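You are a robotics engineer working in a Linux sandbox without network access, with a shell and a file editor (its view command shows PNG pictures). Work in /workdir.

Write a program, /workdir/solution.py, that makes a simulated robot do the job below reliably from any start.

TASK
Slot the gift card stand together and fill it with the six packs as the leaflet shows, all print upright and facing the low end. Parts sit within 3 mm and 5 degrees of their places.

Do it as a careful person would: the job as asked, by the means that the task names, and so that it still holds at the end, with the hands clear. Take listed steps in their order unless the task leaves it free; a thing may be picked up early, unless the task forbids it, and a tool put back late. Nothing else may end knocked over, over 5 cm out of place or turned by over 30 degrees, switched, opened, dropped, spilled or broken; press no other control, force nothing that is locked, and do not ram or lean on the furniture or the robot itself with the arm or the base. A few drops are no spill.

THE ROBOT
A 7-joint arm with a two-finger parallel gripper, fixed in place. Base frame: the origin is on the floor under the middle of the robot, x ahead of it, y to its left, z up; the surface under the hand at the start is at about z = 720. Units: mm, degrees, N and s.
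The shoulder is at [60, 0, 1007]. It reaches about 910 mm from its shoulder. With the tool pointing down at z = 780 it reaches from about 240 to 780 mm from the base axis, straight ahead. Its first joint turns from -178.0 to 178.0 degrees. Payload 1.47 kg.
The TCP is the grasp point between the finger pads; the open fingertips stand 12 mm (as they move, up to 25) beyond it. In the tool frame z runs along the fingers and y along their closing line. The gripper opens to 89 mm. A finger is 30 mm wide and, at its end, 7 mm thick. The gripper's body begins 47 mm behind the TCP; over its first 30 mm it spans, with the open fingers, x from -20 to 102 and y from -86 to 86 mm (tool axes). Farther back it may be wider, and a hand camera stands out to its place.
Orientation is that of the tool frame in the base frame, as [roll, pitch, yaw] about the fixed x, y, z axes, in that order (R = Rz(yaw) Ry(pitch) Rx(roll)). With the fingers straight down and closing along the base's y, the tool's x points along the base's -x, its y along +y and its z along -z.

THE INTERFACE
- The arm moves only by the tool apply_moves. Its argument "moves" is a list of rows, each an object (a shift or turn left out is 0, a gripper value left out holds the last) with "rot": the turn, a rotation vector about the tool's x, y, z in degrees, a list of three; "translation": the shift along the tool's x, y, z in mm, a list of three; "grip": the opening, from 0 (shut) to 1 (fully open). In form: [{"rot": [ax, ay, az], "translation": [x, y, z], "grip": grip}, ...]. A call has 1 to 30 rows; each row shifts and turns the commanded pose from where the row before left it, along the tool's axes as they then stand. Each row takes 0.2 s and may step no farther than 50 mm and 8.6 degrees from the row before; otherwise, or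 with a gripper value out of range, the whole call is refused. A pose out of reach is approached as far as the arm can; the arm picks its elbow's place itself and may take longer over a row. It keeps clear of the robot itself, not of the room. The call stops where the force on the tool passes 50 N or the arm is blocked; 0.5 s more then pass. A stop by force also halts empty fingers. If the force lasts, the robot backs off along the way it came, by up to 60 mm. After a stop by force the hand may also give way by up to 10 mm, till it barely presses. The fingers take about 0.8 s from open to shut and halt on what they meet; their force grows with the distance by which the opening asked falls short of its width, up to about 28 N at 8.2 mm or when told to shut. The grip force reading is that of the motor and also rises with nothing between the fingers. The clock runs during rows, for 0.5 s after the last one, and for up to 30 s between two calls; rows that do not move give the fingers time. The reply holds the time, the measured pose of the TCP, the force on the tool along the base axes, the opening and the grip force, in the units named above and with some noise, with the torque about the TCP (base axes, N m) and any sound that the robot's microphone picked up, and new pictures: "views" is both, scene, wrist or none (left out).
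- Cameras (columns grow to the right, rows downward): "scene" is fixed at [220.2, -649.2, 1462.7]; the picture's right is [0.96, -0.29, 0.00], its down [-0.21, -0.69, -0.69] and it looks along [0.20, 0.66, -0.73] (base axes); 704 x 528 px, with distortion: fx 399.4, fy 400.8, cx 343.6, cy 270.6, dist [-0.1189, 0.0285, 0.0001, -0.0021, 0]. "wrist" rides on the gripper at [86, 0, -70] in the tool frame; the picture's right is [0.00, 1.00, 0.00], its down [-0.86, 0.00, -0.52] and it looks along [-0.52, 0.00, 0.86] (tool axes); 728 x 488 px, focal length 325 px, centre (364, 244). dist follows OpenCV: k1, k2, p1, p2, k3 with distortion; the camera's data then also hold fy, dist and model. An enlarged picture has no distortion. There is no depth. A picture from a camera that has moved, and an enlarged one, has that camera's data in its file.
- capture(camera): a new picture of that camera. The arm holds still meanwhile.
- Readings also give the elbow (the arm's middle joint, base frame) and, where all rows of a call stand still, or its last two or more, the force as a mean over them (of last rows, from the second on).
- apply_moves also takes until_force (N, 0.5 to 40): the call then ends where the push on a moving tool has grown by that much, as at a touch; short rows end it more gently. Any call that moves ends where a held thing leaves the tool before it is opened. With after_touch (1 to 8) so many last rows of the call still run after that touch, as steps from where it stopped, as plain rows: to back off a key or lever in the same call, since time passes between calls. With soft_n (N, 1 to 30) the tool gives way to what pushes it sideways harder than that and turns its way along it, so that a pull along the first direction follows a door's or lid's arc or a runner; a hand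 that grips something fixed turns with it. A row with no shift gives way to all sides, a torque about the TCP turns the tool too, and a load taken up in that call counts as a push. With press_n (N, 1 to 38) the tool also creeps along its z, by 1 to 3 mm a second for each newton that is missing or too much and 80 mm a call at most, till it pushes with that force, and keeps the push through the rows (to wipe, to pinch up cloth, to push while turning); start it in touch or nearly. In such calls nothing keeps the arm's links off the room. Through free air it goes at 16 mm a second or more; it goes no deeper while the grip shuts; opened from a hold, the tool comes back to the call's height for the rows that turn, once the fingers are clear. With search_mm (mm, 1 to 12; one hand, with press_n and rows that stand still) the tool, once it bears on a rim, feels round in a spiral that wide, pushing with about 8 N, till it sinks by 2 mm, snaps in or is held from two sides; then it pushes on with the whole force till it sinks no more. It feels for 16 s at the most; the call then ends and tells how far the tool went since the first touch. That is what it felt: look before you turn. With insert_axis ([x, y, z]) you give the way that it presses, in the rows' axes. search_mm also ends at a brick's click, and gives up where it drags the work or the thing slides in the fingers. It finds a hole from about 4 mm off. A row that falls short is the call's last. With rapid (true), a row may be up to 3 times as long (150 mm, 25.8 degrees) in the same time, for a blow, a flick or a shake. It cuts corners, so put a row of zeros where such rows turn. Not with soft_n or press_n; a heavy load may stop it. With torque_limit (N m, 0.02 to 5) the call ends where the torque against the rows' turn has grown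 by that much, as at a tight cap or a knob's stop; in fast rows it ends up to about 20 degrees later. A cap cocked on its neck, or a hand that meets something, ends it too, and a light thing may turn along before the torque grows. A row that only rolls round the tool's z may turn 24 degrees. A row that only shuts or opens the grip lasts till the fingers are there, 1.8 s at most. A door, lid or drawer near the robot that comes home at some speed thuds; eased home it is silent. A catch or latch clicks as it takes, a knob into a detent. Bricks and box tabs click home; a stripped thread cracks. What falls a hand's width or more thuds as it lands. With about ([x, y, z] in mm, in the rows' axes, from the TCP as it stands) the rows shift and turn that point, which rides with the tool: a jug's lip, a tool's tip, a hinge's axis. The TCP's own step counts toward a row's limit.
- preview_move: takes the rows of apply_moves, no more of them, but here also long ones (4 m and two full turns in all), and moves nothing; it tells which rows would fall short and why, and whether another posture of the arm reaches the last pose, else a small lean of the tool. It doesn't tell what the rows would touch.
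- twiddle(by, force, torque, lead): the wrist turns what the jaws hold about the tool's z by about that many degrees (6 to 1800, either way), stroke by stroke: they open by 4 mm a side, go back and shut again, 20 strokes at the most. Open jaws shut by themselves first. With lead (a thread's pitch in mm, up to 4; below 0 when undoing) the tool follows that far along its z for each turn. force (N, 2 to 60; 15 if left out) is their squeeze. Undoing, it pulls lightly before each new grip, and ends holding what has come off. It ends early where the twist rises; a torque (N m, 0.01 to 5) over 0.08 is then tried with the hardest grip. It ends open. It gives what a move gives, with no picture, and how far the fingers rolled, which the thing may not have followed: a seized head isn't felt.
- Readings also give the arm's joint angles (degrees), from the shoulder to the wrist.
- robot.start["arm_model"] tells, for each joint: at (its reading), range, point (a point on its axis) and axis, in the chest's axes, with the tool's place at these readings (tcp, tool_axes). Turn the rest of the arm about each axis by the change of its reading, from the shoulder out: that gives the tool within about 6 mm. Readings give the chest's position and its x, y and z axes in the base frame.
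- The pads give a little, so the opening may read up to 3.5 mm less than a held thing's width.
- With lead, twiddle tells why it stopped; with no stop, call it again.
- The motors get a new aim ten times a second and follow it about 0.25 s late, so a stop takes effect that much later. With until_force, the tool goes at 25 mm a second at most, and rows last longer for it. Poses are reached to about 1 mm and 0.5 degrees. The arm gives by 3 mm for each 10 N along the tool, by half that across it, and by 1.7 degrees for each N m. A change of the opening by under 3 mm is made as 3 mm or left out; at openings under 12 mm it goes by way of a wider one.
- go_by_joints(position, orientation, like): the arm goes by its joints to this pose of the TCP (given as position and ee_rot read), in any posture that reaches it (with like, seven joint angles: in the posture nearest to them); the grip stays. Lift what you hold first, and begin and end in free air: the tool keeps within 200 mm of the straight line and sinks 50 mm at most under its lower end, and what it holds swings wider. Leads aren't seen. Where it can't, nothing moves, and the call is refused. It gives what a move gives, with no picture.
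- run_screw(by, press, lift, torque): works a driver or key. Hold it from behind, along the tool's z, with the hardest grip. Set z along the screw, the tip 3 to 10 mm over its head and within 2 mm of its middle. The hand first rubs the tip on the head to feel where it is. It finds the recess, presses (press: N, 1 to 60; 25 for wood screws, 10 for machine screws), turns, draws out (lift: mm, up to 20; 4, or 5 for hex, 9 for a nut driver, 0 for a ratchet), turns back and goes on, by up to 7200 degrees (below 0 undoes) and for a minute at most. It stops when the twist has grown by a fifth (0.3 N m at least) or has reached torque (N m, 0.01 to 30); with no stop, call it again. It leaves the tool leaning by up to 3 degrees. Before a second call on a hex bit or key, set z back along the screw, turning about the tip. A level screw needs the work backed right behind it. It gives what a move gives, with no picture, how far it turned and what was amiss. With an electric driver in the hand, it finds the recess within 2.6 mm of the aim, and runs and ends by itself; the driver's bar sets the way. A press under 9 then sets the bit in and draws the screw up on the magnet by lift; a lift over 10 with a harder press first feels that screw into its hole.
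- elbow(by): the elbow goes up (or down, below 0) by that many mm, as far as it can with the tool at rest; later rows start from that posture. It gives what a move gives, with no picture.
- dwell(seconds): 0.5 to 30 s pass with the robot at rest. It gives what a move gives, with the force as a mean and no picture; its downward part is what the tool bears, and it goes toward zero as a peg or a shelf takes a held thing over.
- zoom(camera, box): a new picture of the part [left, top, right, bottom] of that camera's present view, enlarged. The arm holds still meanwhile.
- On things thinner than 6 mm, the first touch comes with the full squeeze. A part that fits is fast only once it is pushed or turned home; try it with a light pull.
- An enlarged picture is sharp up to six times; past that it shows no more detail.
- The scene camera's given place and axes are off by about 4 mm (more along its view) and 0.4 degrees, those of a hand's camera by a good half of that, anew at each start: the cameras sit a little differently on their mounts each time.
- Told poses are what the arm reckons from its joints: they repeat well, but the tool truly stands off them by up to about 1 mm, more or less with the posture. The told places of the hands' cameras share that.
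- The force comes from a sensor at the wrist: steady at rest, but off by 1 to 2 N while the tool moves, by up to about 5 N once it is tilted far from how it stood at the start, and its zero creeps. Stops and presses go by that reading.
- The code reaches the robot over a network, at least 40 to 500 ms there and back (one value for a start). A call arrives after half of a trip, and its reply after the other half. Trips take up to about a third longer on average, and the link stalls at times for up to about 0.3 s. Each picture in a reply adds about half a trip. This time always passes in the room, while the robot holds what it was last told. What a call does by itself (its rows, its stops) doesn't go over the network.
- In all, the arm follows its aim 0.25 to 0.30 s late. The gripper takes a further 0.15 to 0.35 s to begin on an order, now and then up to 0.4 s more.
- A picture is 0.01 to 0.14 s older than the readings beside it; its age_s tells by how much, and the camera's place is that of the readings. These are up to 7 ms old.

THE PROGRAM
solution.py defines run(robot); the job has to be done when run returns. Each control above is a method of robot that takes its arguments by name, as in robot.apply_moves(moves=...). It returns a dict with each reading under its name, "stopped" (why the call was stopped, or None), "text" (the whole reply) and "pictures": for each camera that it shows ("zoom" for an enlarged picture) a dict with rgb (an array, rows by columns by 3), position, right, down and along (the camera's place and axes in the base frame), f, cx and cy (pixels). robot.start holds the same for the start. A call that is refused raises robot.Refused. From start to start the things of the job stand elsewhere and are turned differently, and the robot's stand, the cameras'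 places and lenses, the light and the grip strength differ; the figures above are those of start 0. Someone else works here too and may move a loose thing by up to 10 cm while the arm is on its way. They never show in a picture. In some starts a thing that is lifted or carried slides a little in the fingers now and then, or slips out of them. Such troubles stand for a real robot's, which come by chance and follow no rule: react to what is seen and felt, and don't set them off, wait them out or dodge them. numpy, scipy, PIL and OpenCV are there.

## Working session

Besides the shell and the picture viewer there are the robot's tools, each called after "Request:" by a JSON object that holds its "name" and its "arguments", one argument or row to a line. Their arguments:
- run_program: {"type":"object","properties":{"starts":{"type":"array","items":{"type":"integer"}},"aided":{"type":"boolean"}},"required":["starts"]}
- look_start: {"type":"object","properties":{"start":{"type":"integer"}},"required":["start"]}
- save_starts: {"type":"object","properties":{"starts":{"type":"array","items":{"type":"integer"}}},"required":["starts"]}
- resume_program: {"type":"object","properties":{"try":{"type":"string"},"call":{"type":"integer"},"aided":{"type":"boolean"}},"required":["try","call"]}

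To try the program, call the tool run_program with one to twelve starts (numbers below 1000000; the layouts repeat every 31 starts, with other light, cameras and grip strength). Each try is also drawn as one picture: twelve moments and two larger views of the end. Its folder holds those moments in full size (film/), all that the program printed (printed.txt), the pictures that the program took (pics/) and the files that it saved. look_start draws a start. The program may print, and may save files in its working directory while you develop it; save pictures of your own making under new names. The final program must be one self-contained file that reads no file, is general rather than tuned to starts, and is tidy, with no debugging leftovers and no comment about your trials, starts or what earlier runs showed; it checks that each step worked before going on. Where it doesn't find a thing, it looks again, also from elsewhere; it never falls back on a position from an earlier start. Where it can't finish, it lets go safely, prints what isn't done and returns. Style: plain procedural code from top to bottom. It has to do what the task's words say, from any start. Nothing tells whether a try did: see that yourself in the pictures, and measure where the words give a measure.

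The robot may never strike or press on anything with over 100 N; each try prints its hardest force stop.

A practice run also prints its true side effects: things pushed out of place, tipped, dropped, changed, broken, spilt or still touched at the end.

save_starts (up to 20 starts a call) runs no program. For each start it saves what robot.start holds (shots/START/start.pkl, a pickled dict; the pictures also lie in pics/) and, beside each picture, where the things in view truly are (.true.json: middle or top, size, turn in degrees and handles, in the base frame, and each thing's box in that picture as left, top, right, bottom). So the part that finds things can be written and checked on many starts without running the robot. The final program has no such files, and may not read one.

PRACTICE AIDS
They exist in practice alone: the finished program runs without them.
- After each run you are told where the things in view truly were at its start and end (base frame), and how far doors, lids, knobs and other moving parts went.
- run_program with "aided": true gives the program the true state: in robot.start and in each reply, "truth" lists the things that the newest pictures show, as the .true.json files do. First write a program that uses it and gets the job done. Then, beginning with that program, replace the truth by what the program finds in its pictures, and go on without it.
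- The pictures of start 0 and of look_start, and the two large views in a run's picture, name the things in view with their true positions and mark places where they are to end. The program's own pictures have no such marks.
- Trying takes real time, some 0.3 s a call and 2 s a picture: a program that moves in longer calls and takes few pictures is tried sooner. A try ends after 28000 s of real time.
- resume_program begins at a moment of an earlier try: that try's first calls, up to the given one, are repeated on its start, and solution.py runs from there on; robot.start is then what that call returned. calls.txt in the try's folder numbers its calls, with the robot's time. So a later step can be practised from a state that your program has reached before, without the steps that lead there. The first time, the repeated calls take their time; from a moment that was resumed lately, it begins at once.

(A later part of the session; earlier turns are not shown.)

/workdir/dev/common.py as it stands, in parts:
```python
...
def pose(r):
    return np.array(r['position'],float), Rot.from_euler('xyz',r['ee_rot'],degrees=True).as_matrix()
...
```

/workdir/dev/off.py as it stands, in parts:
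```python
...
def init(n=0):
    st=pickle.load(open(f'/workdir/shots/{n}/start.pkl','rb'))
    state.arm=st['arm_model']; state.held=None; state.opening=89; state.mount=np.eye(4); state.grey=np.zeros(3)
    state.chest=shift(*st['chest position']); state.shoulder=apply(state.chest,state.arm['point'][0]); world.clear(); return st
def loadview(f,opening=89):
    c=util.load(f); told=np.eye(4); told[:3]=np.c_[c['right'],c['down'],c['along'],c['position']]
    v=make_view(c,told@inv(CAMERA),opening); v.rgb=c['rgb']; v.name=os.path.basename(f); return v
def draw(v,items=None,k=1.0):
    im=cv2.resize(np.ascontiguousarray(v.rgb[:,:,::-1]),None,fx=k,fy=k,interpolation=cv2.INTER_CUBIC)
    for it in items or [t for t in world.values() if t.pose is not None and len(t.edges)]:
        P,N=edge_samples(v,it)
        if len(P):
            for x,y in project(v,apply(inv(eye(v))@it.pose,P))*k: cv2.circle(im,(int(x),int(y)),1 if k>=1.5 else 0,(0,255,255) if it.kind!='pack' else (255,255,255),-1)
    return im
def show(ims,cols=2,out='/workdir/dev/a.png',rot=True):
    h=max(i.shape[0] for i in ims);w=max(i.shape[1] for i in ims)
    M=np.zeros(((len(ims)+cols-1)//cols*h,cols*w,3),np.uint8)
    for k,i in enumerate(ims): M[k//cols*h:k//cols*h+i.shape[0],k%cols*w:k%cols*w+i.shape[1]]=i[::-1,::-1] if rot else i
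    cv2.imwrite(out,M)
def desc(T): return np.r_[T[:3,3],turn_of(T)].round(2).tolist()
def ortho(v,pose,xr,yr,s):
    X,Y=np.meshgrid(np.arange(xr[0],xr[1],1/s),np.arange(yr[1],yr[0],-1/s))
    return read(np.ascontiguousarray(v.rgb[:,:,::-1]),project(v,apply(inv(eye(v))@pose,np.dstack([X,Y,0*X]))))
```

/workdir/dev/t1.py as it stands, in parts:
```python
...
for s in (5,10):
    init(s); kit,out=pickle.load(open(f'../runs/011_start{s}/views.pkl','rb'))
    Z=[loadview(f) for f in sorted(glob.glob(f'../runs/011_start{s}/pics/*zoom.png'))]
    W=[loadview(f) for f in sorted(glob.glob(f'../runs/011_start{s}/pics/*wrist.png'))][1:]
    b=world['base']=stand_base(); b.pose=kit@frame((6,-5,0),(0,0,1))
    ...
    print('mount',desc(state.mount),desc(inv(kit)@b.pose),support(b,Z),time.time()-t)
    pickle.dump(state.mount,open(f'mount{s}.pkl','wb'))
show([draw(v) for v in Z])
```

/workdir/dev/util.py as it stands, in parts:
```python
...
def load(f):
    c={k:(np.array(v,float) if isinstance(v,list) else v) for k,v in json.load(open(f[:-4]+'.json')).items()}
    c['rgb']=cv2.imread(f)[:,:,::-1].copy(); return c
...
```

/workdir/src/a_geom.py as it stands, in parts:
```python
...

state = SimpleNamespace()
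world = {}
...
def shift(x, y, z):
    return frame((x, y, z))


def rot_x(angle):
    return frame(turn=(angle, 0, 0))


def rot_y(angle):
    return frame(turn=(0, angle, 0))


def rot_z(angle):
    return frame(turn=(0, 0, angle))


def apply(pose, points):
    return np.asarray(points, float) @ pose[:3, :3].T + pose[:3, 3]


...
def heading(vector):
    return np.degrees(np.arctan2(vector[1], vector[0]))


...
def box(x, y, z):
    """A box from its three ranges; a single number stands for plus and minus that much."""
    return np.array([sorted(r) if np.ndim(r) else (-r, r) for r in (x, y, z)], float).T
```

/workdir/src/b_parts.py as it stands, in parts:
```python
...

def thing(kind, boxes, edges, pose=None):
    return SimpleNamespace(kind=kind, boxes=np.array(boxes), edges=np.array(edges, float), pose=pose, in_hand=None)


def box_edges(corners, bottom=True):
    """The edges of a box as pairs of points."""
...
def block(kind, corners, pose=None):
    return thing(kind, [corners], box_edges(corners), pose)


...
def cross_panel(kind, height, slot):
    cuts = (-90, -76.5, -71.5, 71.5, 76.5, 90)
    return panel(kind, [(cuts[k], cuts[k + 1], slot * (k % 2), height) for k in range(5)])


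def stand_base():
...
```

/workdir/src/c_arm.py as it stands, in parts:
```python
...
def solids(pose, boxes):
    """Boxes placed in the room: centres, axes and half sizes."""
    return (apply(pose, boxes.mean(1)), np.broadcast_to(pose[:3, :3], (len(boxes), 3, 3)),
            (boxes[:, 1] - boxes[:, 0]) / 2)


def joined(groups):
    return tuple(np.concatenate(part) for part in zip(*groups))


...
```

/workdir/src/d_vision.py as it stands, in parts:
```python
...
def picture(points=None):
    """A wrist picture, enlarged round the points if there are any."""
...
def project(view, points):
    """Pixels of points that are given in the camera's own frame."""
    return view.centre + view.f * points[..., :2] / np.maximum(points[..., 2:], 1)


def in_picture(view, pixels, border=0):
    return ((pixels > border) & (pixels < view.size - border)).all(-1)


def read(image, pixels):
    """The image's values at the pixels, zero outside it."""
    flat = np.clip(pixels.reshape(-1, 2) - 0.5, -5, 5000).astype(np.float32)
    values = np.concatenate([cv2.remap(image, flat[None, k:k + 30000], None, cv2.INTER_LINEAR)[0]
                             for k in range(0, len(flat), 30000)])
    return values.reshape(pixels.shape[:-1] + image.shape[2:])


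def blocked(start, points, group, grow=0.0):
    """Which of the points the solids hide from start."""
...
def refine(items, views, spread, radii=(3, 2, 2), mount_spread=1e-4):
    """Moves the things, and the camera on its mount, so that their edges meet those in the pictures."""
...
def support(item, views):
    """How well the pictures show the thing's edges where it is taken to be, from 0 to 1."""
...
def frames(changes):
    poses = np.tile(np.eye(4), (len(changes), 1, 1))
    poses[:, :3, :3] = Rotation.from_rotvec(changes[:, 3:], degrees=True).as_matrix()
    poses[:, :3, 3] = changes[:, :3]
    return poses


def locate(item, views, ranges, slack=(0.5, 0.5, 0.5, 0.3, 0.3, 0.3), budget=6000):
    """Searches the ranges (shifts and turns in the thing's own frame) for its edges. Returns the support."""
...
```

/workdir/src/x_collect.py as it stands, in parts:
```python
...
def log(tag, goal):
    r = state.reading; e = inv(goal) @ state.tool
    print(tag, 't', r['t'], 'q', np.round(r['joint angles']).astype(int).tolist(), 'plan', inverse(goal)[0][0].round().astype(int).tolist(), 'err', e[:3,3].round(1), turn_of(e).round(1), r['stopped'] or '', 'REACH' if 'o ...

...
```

View /workdir/dev/a.png

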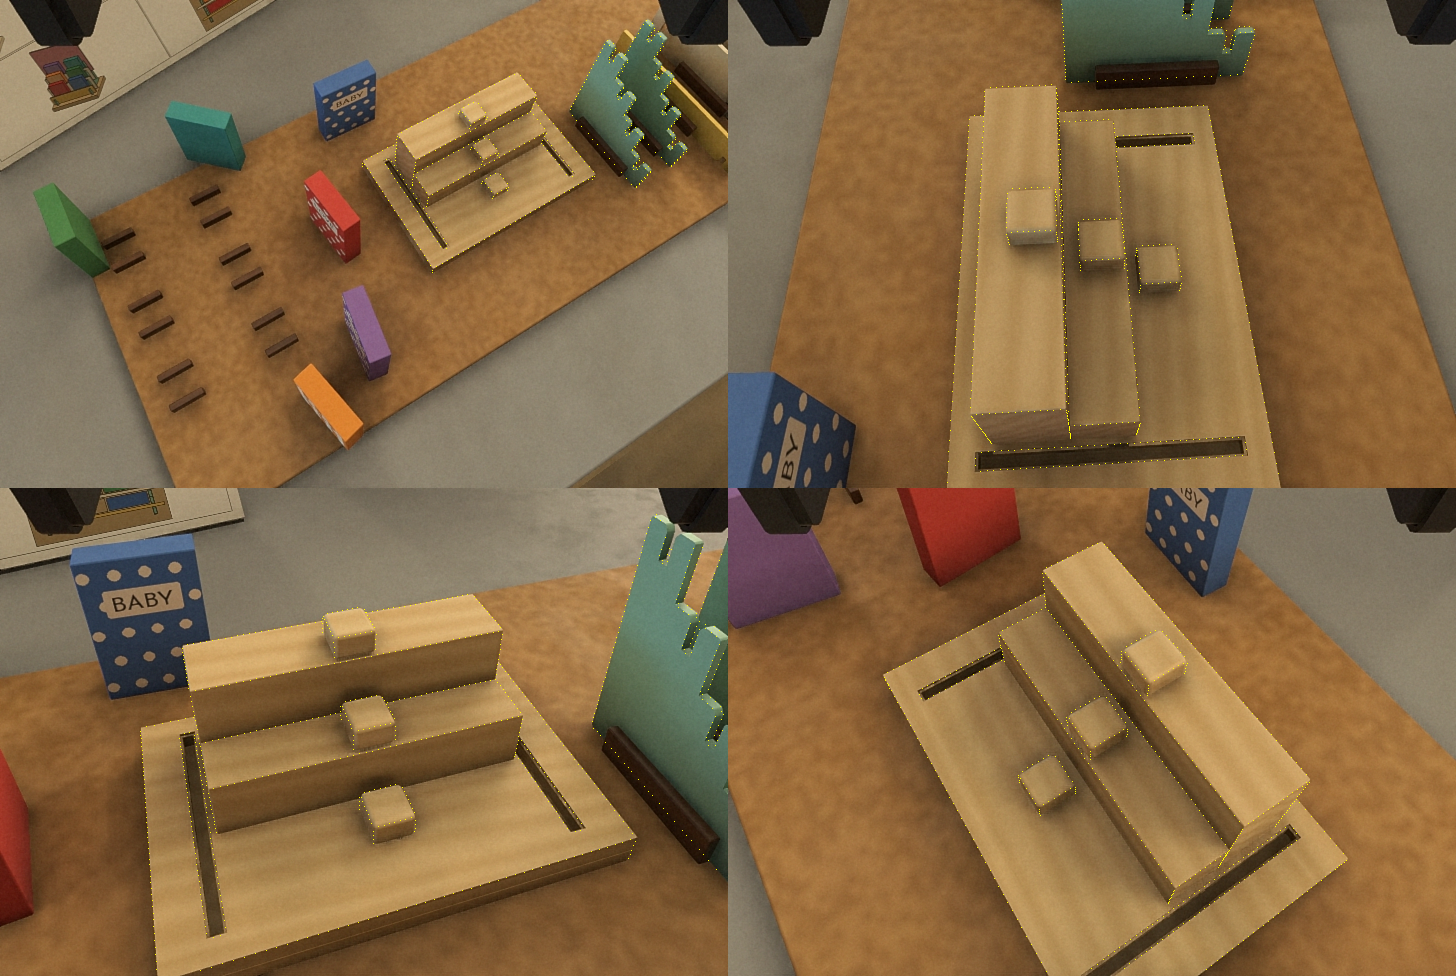

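```bash
cd /workdir/dev; cat > t2.py <<'EOF'
from off import *
s=10
init(s); kit,out=pickle.load(open(f'../runs/011_start{s}/views.pkl','rb')); state.mount=pickle.load(open(f'mount{s}.pkl','rb'))
W=[loadview(f) for f in sorted(glob.glob(f'../runs/011_start{s}/pics/*wrist.png'))][1:]
for o in out:
    for t in o[3]:
        if 'leaf' in t['name']: L=t
print(L, apply(inv(kit),L['centre']))
lp=shift(*L['centre'][:2],720)@rot_z(L['yaw'])
def grid(im,xr,yr,s,g):
    for x in range(int(np.ceil(xr[0]/g))*g,int(xr[1]),g):
        px=int(round((x-xr[0])*s)); im[::6,px]=(0,0,255); cv2.putText(im,str(x),(px+1,10),0,0.35,(255,255,255),1)
    for y in range(int(np.ceil(yr[0]/g+1e-6))*g,int(yr[1]),g):
        py=int(round((yr[1]-y)*s)); im[py,::6]=(0,0,255); cv2.putText(im,str(y),(0,py-2),0,0.35,(255,255,255),1)
    return im
# fit the leaflet's outline
it=world['leaf']=block('leaflet',box(210,(0,4),(0,297)),lp@shift(0,-96,0)@rot_x(-28))
print(locate(it,W[1:],(10,25,10,8,0,2),budget=20000),desc(inv(lp)@it.pose))
a=grid(ortho(W[1],it.pose@rot_x(90),(-240,240),(-30,340),1.5),(-240,240),(-30,340),1.5,50)
b=grid(ortho(W[-2],it.pose@rot_x(90),(-240,240),(-30,340),1.5),(-240,240),(-30,340),1.5,50)
c=grid(ortho(W[-3],kit@shift(0,0,-8),(-390,-190),(-90,160),2.2),(-390,-190),(-90,160),2.2,20)
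d=draw(W[1])[::-1,::-1]
show([a,b,c,d],rot=False)
EOF
python3 t2.py
```

```text
{'name': 'card stand leaflet', 'centre': [699.0, 701.0, 853.0], 'size': [420.0, 193.0, 265.0], 'yaw': -35.0, 'tilt': 0, 'foot_top_z': [720.0, 985.0]} [-226.7163415   380.02142802  108.        ]
0.7842850380453075 [-0.39, -96.52, 5.96, -29.58, -0.08, 0.16]
```

View /workdir/dev/a.png

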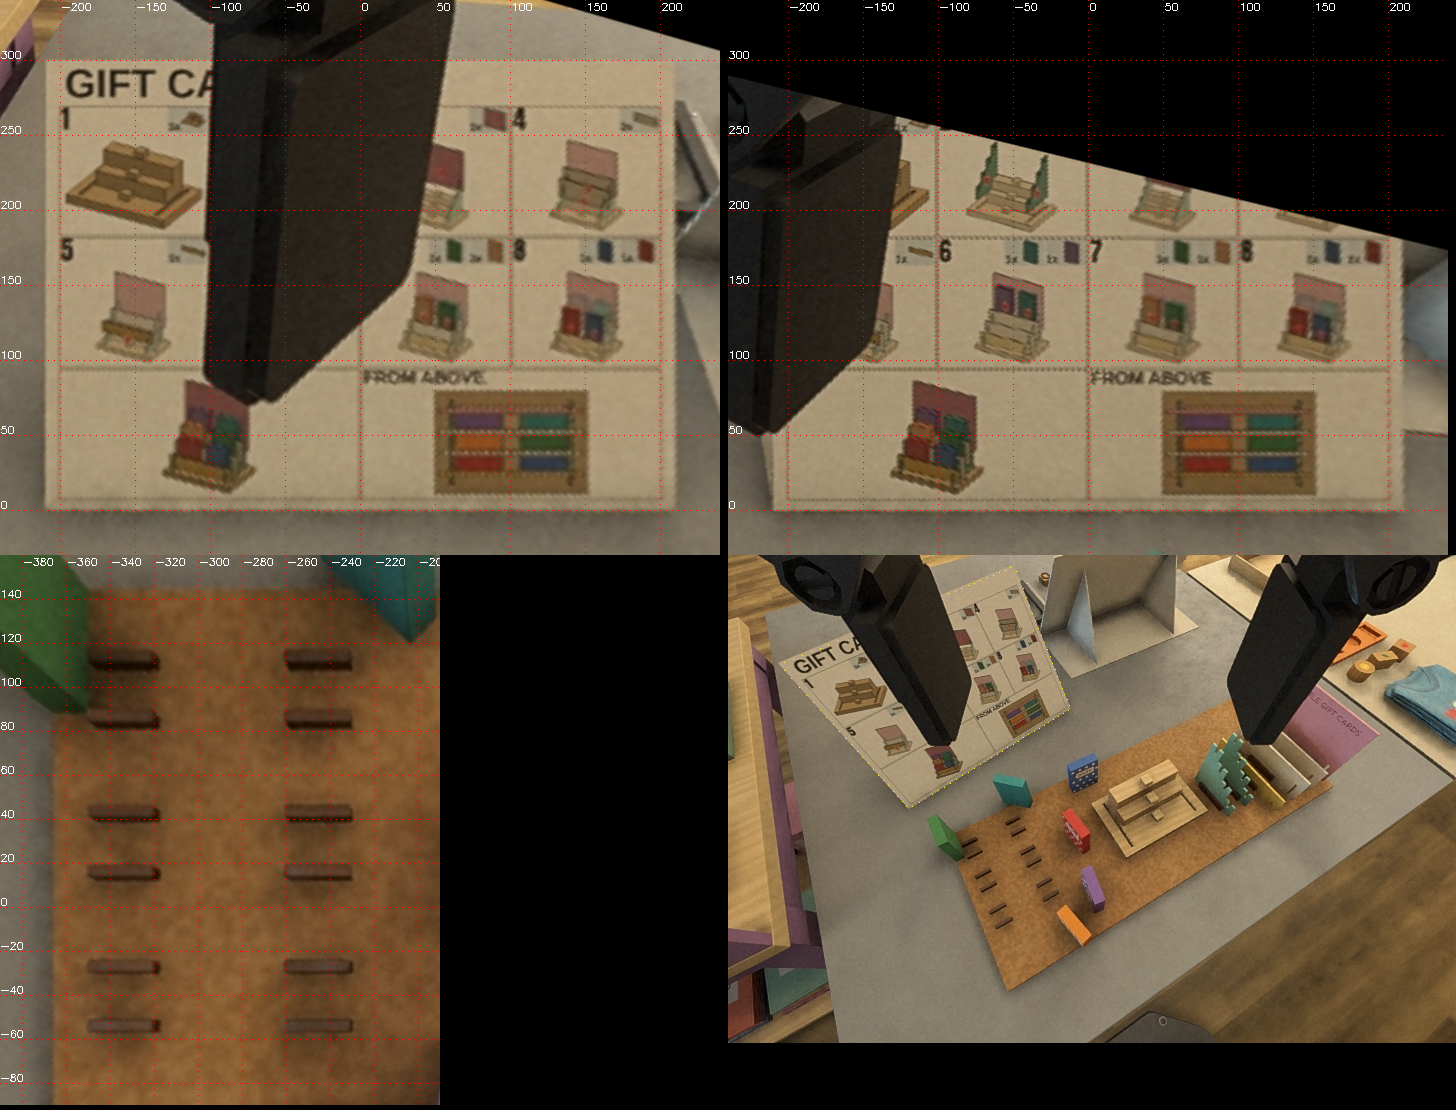

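```bash
cd /workdir/src && cat >> b_parts.py <<'EOF'
def kit_board():
    """The board with the holders of panels and packs; its origin is the middle of its top."""
    holders = [box((u + side * 2.5, u + side * 7.5), (-75, -5), (0, 12)) for u in RACK.values() for side in (-1, 1)]
    holders += [box((u - 15, u + 15), (v - 2.5, v + 2.5), (0, 8))
                for u in (-335, -246) for v in (-54, -28, 15, 41, 84, 110)]
    boxes = [box(370, 150, (-9, 0))] + holders
    return thing("board", boxes, [edge for corners in boxes for edge in box_edges(corners, bottom=False)
                                  if norm(edge[1] - edge[0]) > 20])


def leaflet():
    """The sheet on its easel; the origin is the middle of its lower edge on the table."""
    lines = [[(-200, 0, z), (200, 0, z)] for z in (7, 94, 181, 268)]
    lines += [[(x, 0, 94), (x, 0, 268)] for x in (-200, -100, 0, 100, 200)]
    return thing("leaflet", [box(210, (0, 20), (0, 299))], box_edges(box(210, (0, 4), (0, 299))) + lines)


EOF
python3 - <<'EOF'
s=open('b_parts.py').read()
s=s.replace('''def thing(kind''','''RACK = {"left side": 130, "right side": 176, "front": 222, "front divider": 268, "back divider": 314, "header": 360}
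PACKS = {"purple": (-40, 26, 56), "teal": (40, 26, 56), "orange": (-40, 0, 28), "green": (40, 0, 28),
         "red": (-40, -26, 0), "blue": (40, -26, 0)}
TINTS = {"red": (0.9, -0.14), "orange": (0.45, -0.78), "green": (-0.45, -0.48), "teal": (-0.63, -0.04),
         "blue": (-0.3, 0.37), "purple": (0.26, 0.39), "side": (-0.25, -0.08), "header": (0.32, 0.1),
         "front": (0.17, -0.75), "divider": (0.06, -0.17), "cork": (0.27, -0.42), "grey": (0, 0)}


def thing(kind''',1)
s=s.replace("(cuts[k], cuts[k + 1]","(cuts[k], cuts[k + 1]")
open('b_parts.py','w').write(s)
EOF
cat > e_colour.py <<'EOF'
# ---------------------------------------------------------------- finding by colour

def tints(view):
    """Each pixel's nearest entry in TINTS, or -1 where it is too dark to tell."""
    if "tints" not in view.maps:
        light = view.light - state.grey
        tint = light[..., ::2] - light[..., 1:2]
        nearest = np.argmin([norm(tint - np.float32(centre), axis=2) for centre in TINTS.values()], 0)
        view.maps["tints"] = np.where(view.light.max(2) > np.log(42), nearest, -1)
    return view.maps["tints"]


def tinted(view, *names):
    return np.isin(tints(view), [list(TINTS).index(name) for name in names]).astype(np.float32)


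def find_board(views):
    """The pose of the cork oblong that grey table lies round, up to a half turn, and how clearly it shows."""
    cell = 8
    xs = np.arange(-1200, 1200, cell)
    plane = np.dstack([*np.meshgrid(xs, xs), np.full((len(xs), len(xs)), TABLE + 9)])
    cork, grey = (np.max([read(tinted(view, name), project(view, apply(inv(eye(view)), plane))) for view in views], 0)
                  for name in ("cork", "grey"))
    offsets = np.dstack([*np.meshgrid(*[np.arange(-58, 59) * cell] * 2), np.zeros((117, 117))])
    best = (-1, None)
    for yaw in range(0, 180, 2):
        outside = (abs(apply(rot_z(-yaw), offsets)[..., :2]) - (370, 150)).max(2)
        inner, ring = outside < 0, (outside > 0) & (outside < 50)
        score = (cv2.filter2D(cork, -1, np.float32(inner / inner.sum()), borderType=cv2.BORDER_CONSTANT)
                 * cv2.filter2D(grey, -1, np.float32(ring / ring.sum()), borderType=cv2.BORDER_CONSTANT))
        if score.max() > best[0]:
            best = (score.max(), shift(*plane.reshape(-1, 3)[score.argmax()]) @ rot_z(yaw))
    return best


def evidence(view, name, blur):
    """A picture that is positive on the thing's colour, negative on the background and zero on what may hide it."""
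    item = world[name]
    tint = name if item.kind == "pack" else item.kind
    size = int(view.f / 45) | 1
    own = cv2.morphologyEx(tinted(view, tint), cv2.MORPH_OPEN, np.ones((2, 2)))
    own = cv2.morphologyEx(own, cv2.MORPH_CLOSE, cv2.getStructuringElement(cv2.MORPH_ELLIPSE, (size, size)))
    image = np.where(own > 0, 1, -0.6 * tinted(view, "cork", "grey", "divider") - 0.1).astype(np.float32)
    groups = [solids(other.pose, other.boxes) for other in world.values()
              if other is not item and other.pose is not None and other.kind == tint]
    for centre, axes, half in zip(*joined(groups + [view.hand])):
        seen = apply(inv(eye(view)), centre + np.array(list(product((-1, 1), repeat=3))) * half @ axes.T)
        if seen[:, 2].min() > 5:
            cv2.fillConvexPoly(image, cv2.convexHull(project(view, seen).astype(np.int32)), 0)
    return cv2.GaussianBlur(image, (0, 0), blur * view.f / 325)


def face_samples(item):
    """Points on the thing's faces, with normals as long as the area that each stands for."""
    points, normals = [], []
    for corners, axis, end in product(item.boxes, range(3), range(2)):
        sizes = corners[1] - corners[0]
        counts = np.ceil(sizes / (9 if item.kind == "pack" else 20)).astype(int)
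        lines = [corners[0, k] + (np.arange(counts[k]) + 0.5) / counts[k] * sizes[k] for k in range(3)]
        lines[axis] = [corners[end, axis]]
        face = list(product(*lines))
        if sizes.prod() / sizes[axis] > 100 and (item.kind == "pack" or axis == 1):
            points += face
            normals += [np.eye(3)[axis] * (2 * end - 1) * sizes.prod() / sizes[axis] / len(face)] * len(face)
    return np.array(points), np.array(normals)


def coverage(item, poses, views, images):
    """For each pose, the evidence that the thing's outline takes in, in square mm a picture."""
    points, normals = face_samples(item)
    total = np.zeros(len(poses))
    for view, image in zip(views, images):
        to_camera = inv(eye(view)) @ poses
        turned = to_camera[:, :3, :3].transpose(0, 2, 1)
        seen = points @ turned + to_camera[:, None, :3, 3]
        area = np.maximum(0, -((normals @ turned) * seen).sum(2) / norm(seen, axis=2))
        total += (read(image, project(view, seen)) * area).sum(1)
    return total / len(views)


def find_by_colour(name, views):
    """Searches the whole work area for the thing. Sets its pose and returns the support of its edges."""
    item, board = world[name], world["board"].pose
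    grid = apply(board, list(product(range(-560, 500, 12), range(-270, 320, 12), range(0, 150, 20))))
    coarse, fine = ([evidence(view, name, blur) for view in views] for blur in (5, 1.2))
    votes = sum(read(image, project(view, apply(inv(eye(view)), grid))) for view, image in zip(views, coarse))
    middle = (item.boxes[:, 0].min(0) + item.boxes[:, 1].max(0)) / 2
    rests = [np.eye(4), rot_x(90), rot_y(90)] if item.kind == "pack" else [np.eye(4), rot_x(90), rot_x(-90)]
    random = np.random.default_rng(0)
    results = []
    for _ in range(3):
        spot = grid[votes.argmax()]
        votes[norm(grid - spot, axis=1) < 70] = -np.inf
        for rest in rests:
            changes = np.c_[spot + random.normal(0, 12, (400, 3)), np.zeros((400, 2)), random.uniform(-180, 180, 400)]
            poses = frames(changes) @ rest
            for scale in (8, 6, 4, 3, 2, 1.5, 1):
                scores = coverage(item, poses @ shift(*-middle), views, coarse if scale > 6 else fine)
                poses = poses[np.argsort(-scores)[:10]]
                poses = np.vstack([poses, np.repeat(poses, 15, 0) @ frames(random.normal(0, scale * 0.6, (150, 6)))])
            results.append((scores.max(), poses[0] @ shift(*-middle)))
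    results.sort(key=lambda result: -result[0])
    fits = []
    for score, item.pose in results[:3]:
        if score > 0.7 * results[0][0] > 0:
            refine([item], views, (5, 5, 5, 6, 6, 6), (6, 4, 3, 2, 2))
            fits.append((support(item, views), item.pose))
    best, item.pose = max(fits, key=lambda fit: fit[0], default=(0.0, None))
    return best


EOF
sed -i 's/^state = SimpleNamespace()$/TABLE = 720\nstate = SimpleNamespace()/' a_geom.py
cd ../dev; cat > t3.py <<'EOF'
from off import *
names=['red','blue','orange','green','purple','teal']
ims=[]
for s in (5,10):
    init(s); kit,out=pickle.load(open(f'../runs/011_start{s}/views.pkl','rb'))
    W=[loadview(f) for f in sorted(glob.glob(f'../runs/011_start{s}/pics/*wrist.png'))][1:]
    t=time.time(); sc,bp=find_board(W[:2]); print('board',sc,desc(inv(kit)@bp),time.time()-t)
    state.mount=pickle.load(open(f'mount{s}.pkl','rb'))
    B=world['board']=kit_board(); B.pose=kit@shift(0,0,-16); print(locate(B,W,(6,6,0,0,0,1)),desc(inv(kit)@B.pose))
    ring=apply(B.pose,[(u,v,-9) for u in range(-350,351,10) for v in (-170,-190)])
    g=np.vstack([read(v.light,px[in_picture(v,px,2)]) for v in W[:2] for px in [project(v,apply(inv(eye(v)),ring))] if in_picture(v,px,2).any()]); state.grey=np.median(g,0); print('grey',np.exp(state.grey))
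    for v in W: v.maps.clear()
    b=world['base']=stand_base(); b.pose=kit.copy()
    L=world['leaflet']=leaflet(); L.pose=kit@shift(-200,260,-21)@rot_x(-30)
    tr={}
    for o in out:
        P=[t for t in o[3] if 'pack' in t['name']]
        if len(P)==6: tr=dict(zip(names,P))
    for n in PACKS: world[n]=block('pack',box(29,9,42.5))
    for n in PACKS:
        t=time.time(); sc=find_by_colour(n,W[2:]); T=world[n].pose
        print(n,round(sc,2),(T[:3,3]-tr[n]['centre']).round(1),round((heading(T[:2,0])-tr[n]['yaw']+90)%180-90,1),T[2,:3].round(3),round(time.time()-t,1))
    pal=np.array([(40,40,220),(30,130,250),(40,160,40),(140,140,0),(200,80,30),(180,60,140),(170,220,150),(200,150,240),(40,220,240),(200,220,230),(60,100,140),(128,128,128),(0,0,0)],np.uint8)
    ims+=[draw(W[-2],[world[n] for n in PACKS]+[B]),pal[tints(W[-2])]]
show(ims)
EOF
python3 t3.py
```

```text
board 0.6872724 [-1.0, -6.0, -16.0, 0.0, 0.0, 180.0] 1.1072442531585693
0.6086935275558717 [0.21, -0.5, -17.53, -0.16, 0.13, 0.08]
grey [181.54823 177.34142 167.83447]
purple 0.73 [-0.5  0.1  0.9] 0.2 [0.    0.015 1.   ] 2.6
teal 0.78 [-0.8  0.7  1.1] -0.0 [-0.002  0.006  1.   ] 1.7
orange 0.76 [-0.8 -0.   1.3] 0.8 [ 0.006 -0.007  1.   ] 1.6
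green 0.83 [ 0.9  1.5 -0.6] -0.6 [-0.007  0.019  1.   ] 1.7
red 0.72 [-0.2  0.3  0.7] 0.4 [-0.009 -0.009  1.   ] 1.6
blue 0.78 [-1.1  0.7  0.7] 0.4 [0.004 0.012 1.   ] 1.6
board 0.077229716 [758.99, -474.16, -16.0, 0.0, 0.0, 149.0] 1.0212597846984863
0.6375582895696769 [-0.04, -0.67, -16.73, 0.21, -0.07, -0.05]
grey [151.88748  141.22711  120.253876]
purple 0.8 [-0.5  0.9  0.6] -0.5 [0.    0.008 1.   ] 2.6
teal 0.76 [-0.3 -0.2  0.6] -0.1 [ 0.005 -0.011  1.   ] 1.6
orange 0.78 [-0.7  0.6  0.1] -0.8 [0.005 0.004 1.   ] 1.6
green 0.77 [-0.3  0.5  0.3] 0.1 [0.005 0.004 1.   ] 1.6
red 0.73 [-0.7  0.2  0.6] -0.2 [0.006 0.002 1.   ] 1.6
blue 0.78 [-0.6 -0.4  0.9] 0.5 [-0.001 -0.01   1.   ] 1.6
```

View /workdir/dev/a.png

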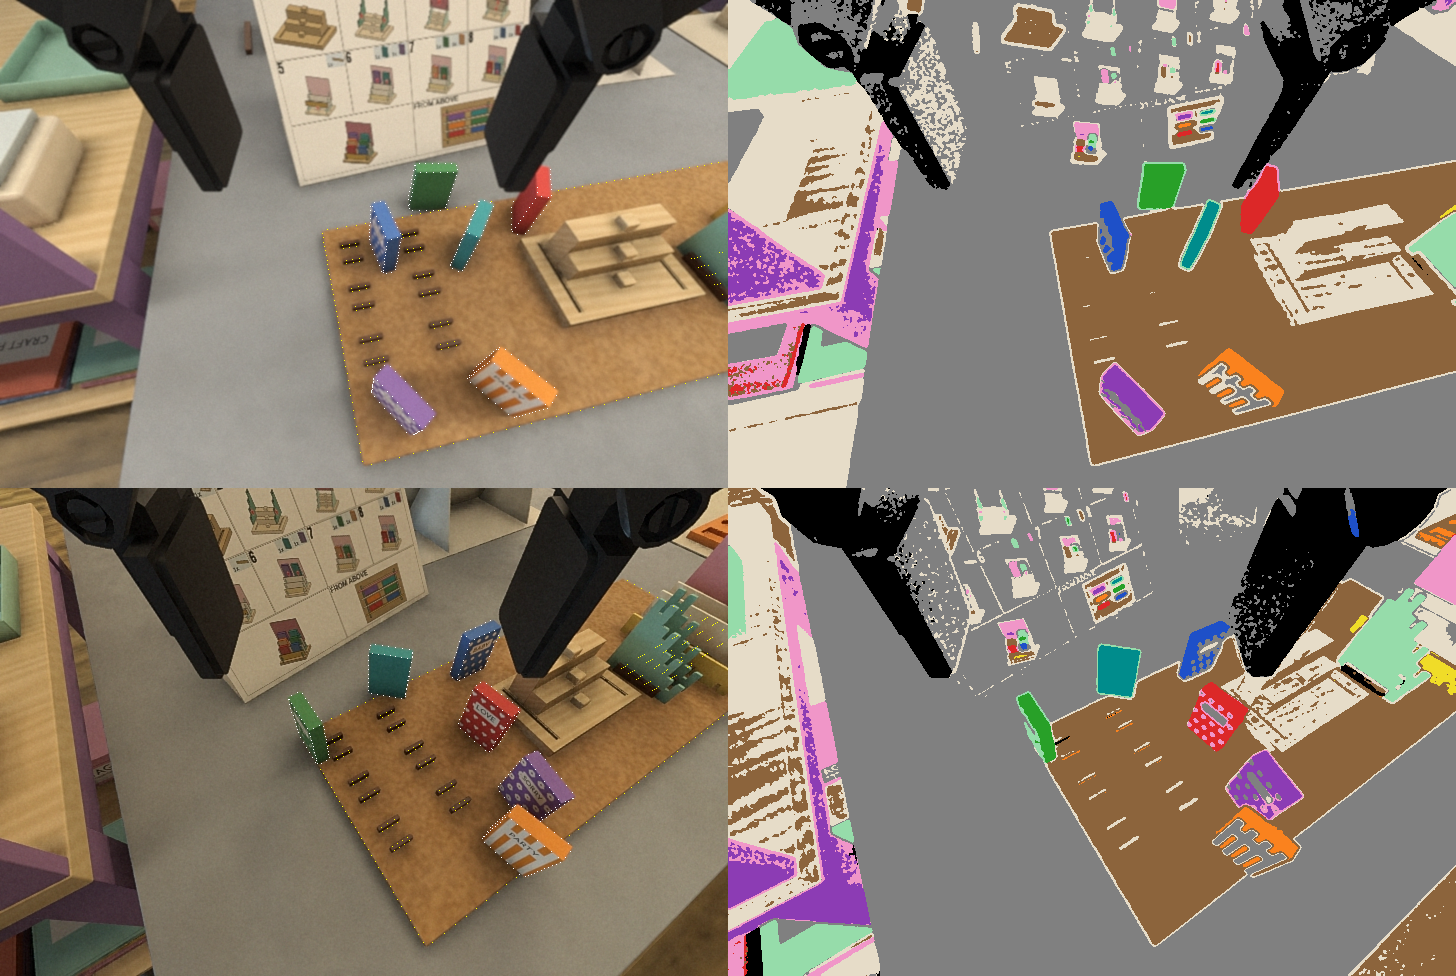

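```bash
cd /workdir/dev; cat > t4.py <<'EOF'
from off import *
names=['red','blue','orange','green','purple','teal']
ims=[]
# best print view per colour from all saved wrist pictures, using the truth
best={n:[] for n in names}
fs=[(s,f) for s in (5,10) for f in sorted(glob.glob(f'../runs/011_start{s}/pics/*.png')) if 'scene' not in f and '000_' not in f]
for s in (5,10):
    init(s); kit,out=pickle.load(open(f'../runs/011_start{s}/views.pkl','rb')); state.mount=pickle.load(open(f'mount{s}.pkl','rb'))
    for o in out:
        P=[t for t in o[3] if 'pack' in t['name']]
        if len(P)==6: tr=dict(zip(names,P))
    for ss,f in fs:
        if ss!=s: continue
        v=loadview(f)
        for n in names:
            T=shift(*tr[n]['centre'])@rot_z(tr[n]['yaw']); e=apply(inv(T),eye(v)[:3,3])
            px=project(v,apply(inv(eye(v))@T,[(0,0,42),(0,0,-42)]))
            if in_picture(v,px,15).all() and not blocked(eye(v)[:3,3],T[None,:3,3],v.hand)[0]:
                best[n].append((-e[1]/norm(e)*v.f/norm(e),ortho(v,T@shift(0,-9,0)@rot_x(90),(-33,33),(-46,46),3)))
rows=[]
for k in (0,1,3):
    for n in names:
        im=sorted(best[n],key=lambda b:-b[0])[k][1]
        for z in (10,17,24): im[int((46-z)*3),::6]=(0,0,255)
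        rows.append(im)
show(rows,6,rot=False)
EOF
python3 t4.py
```

```text
(no output)
```

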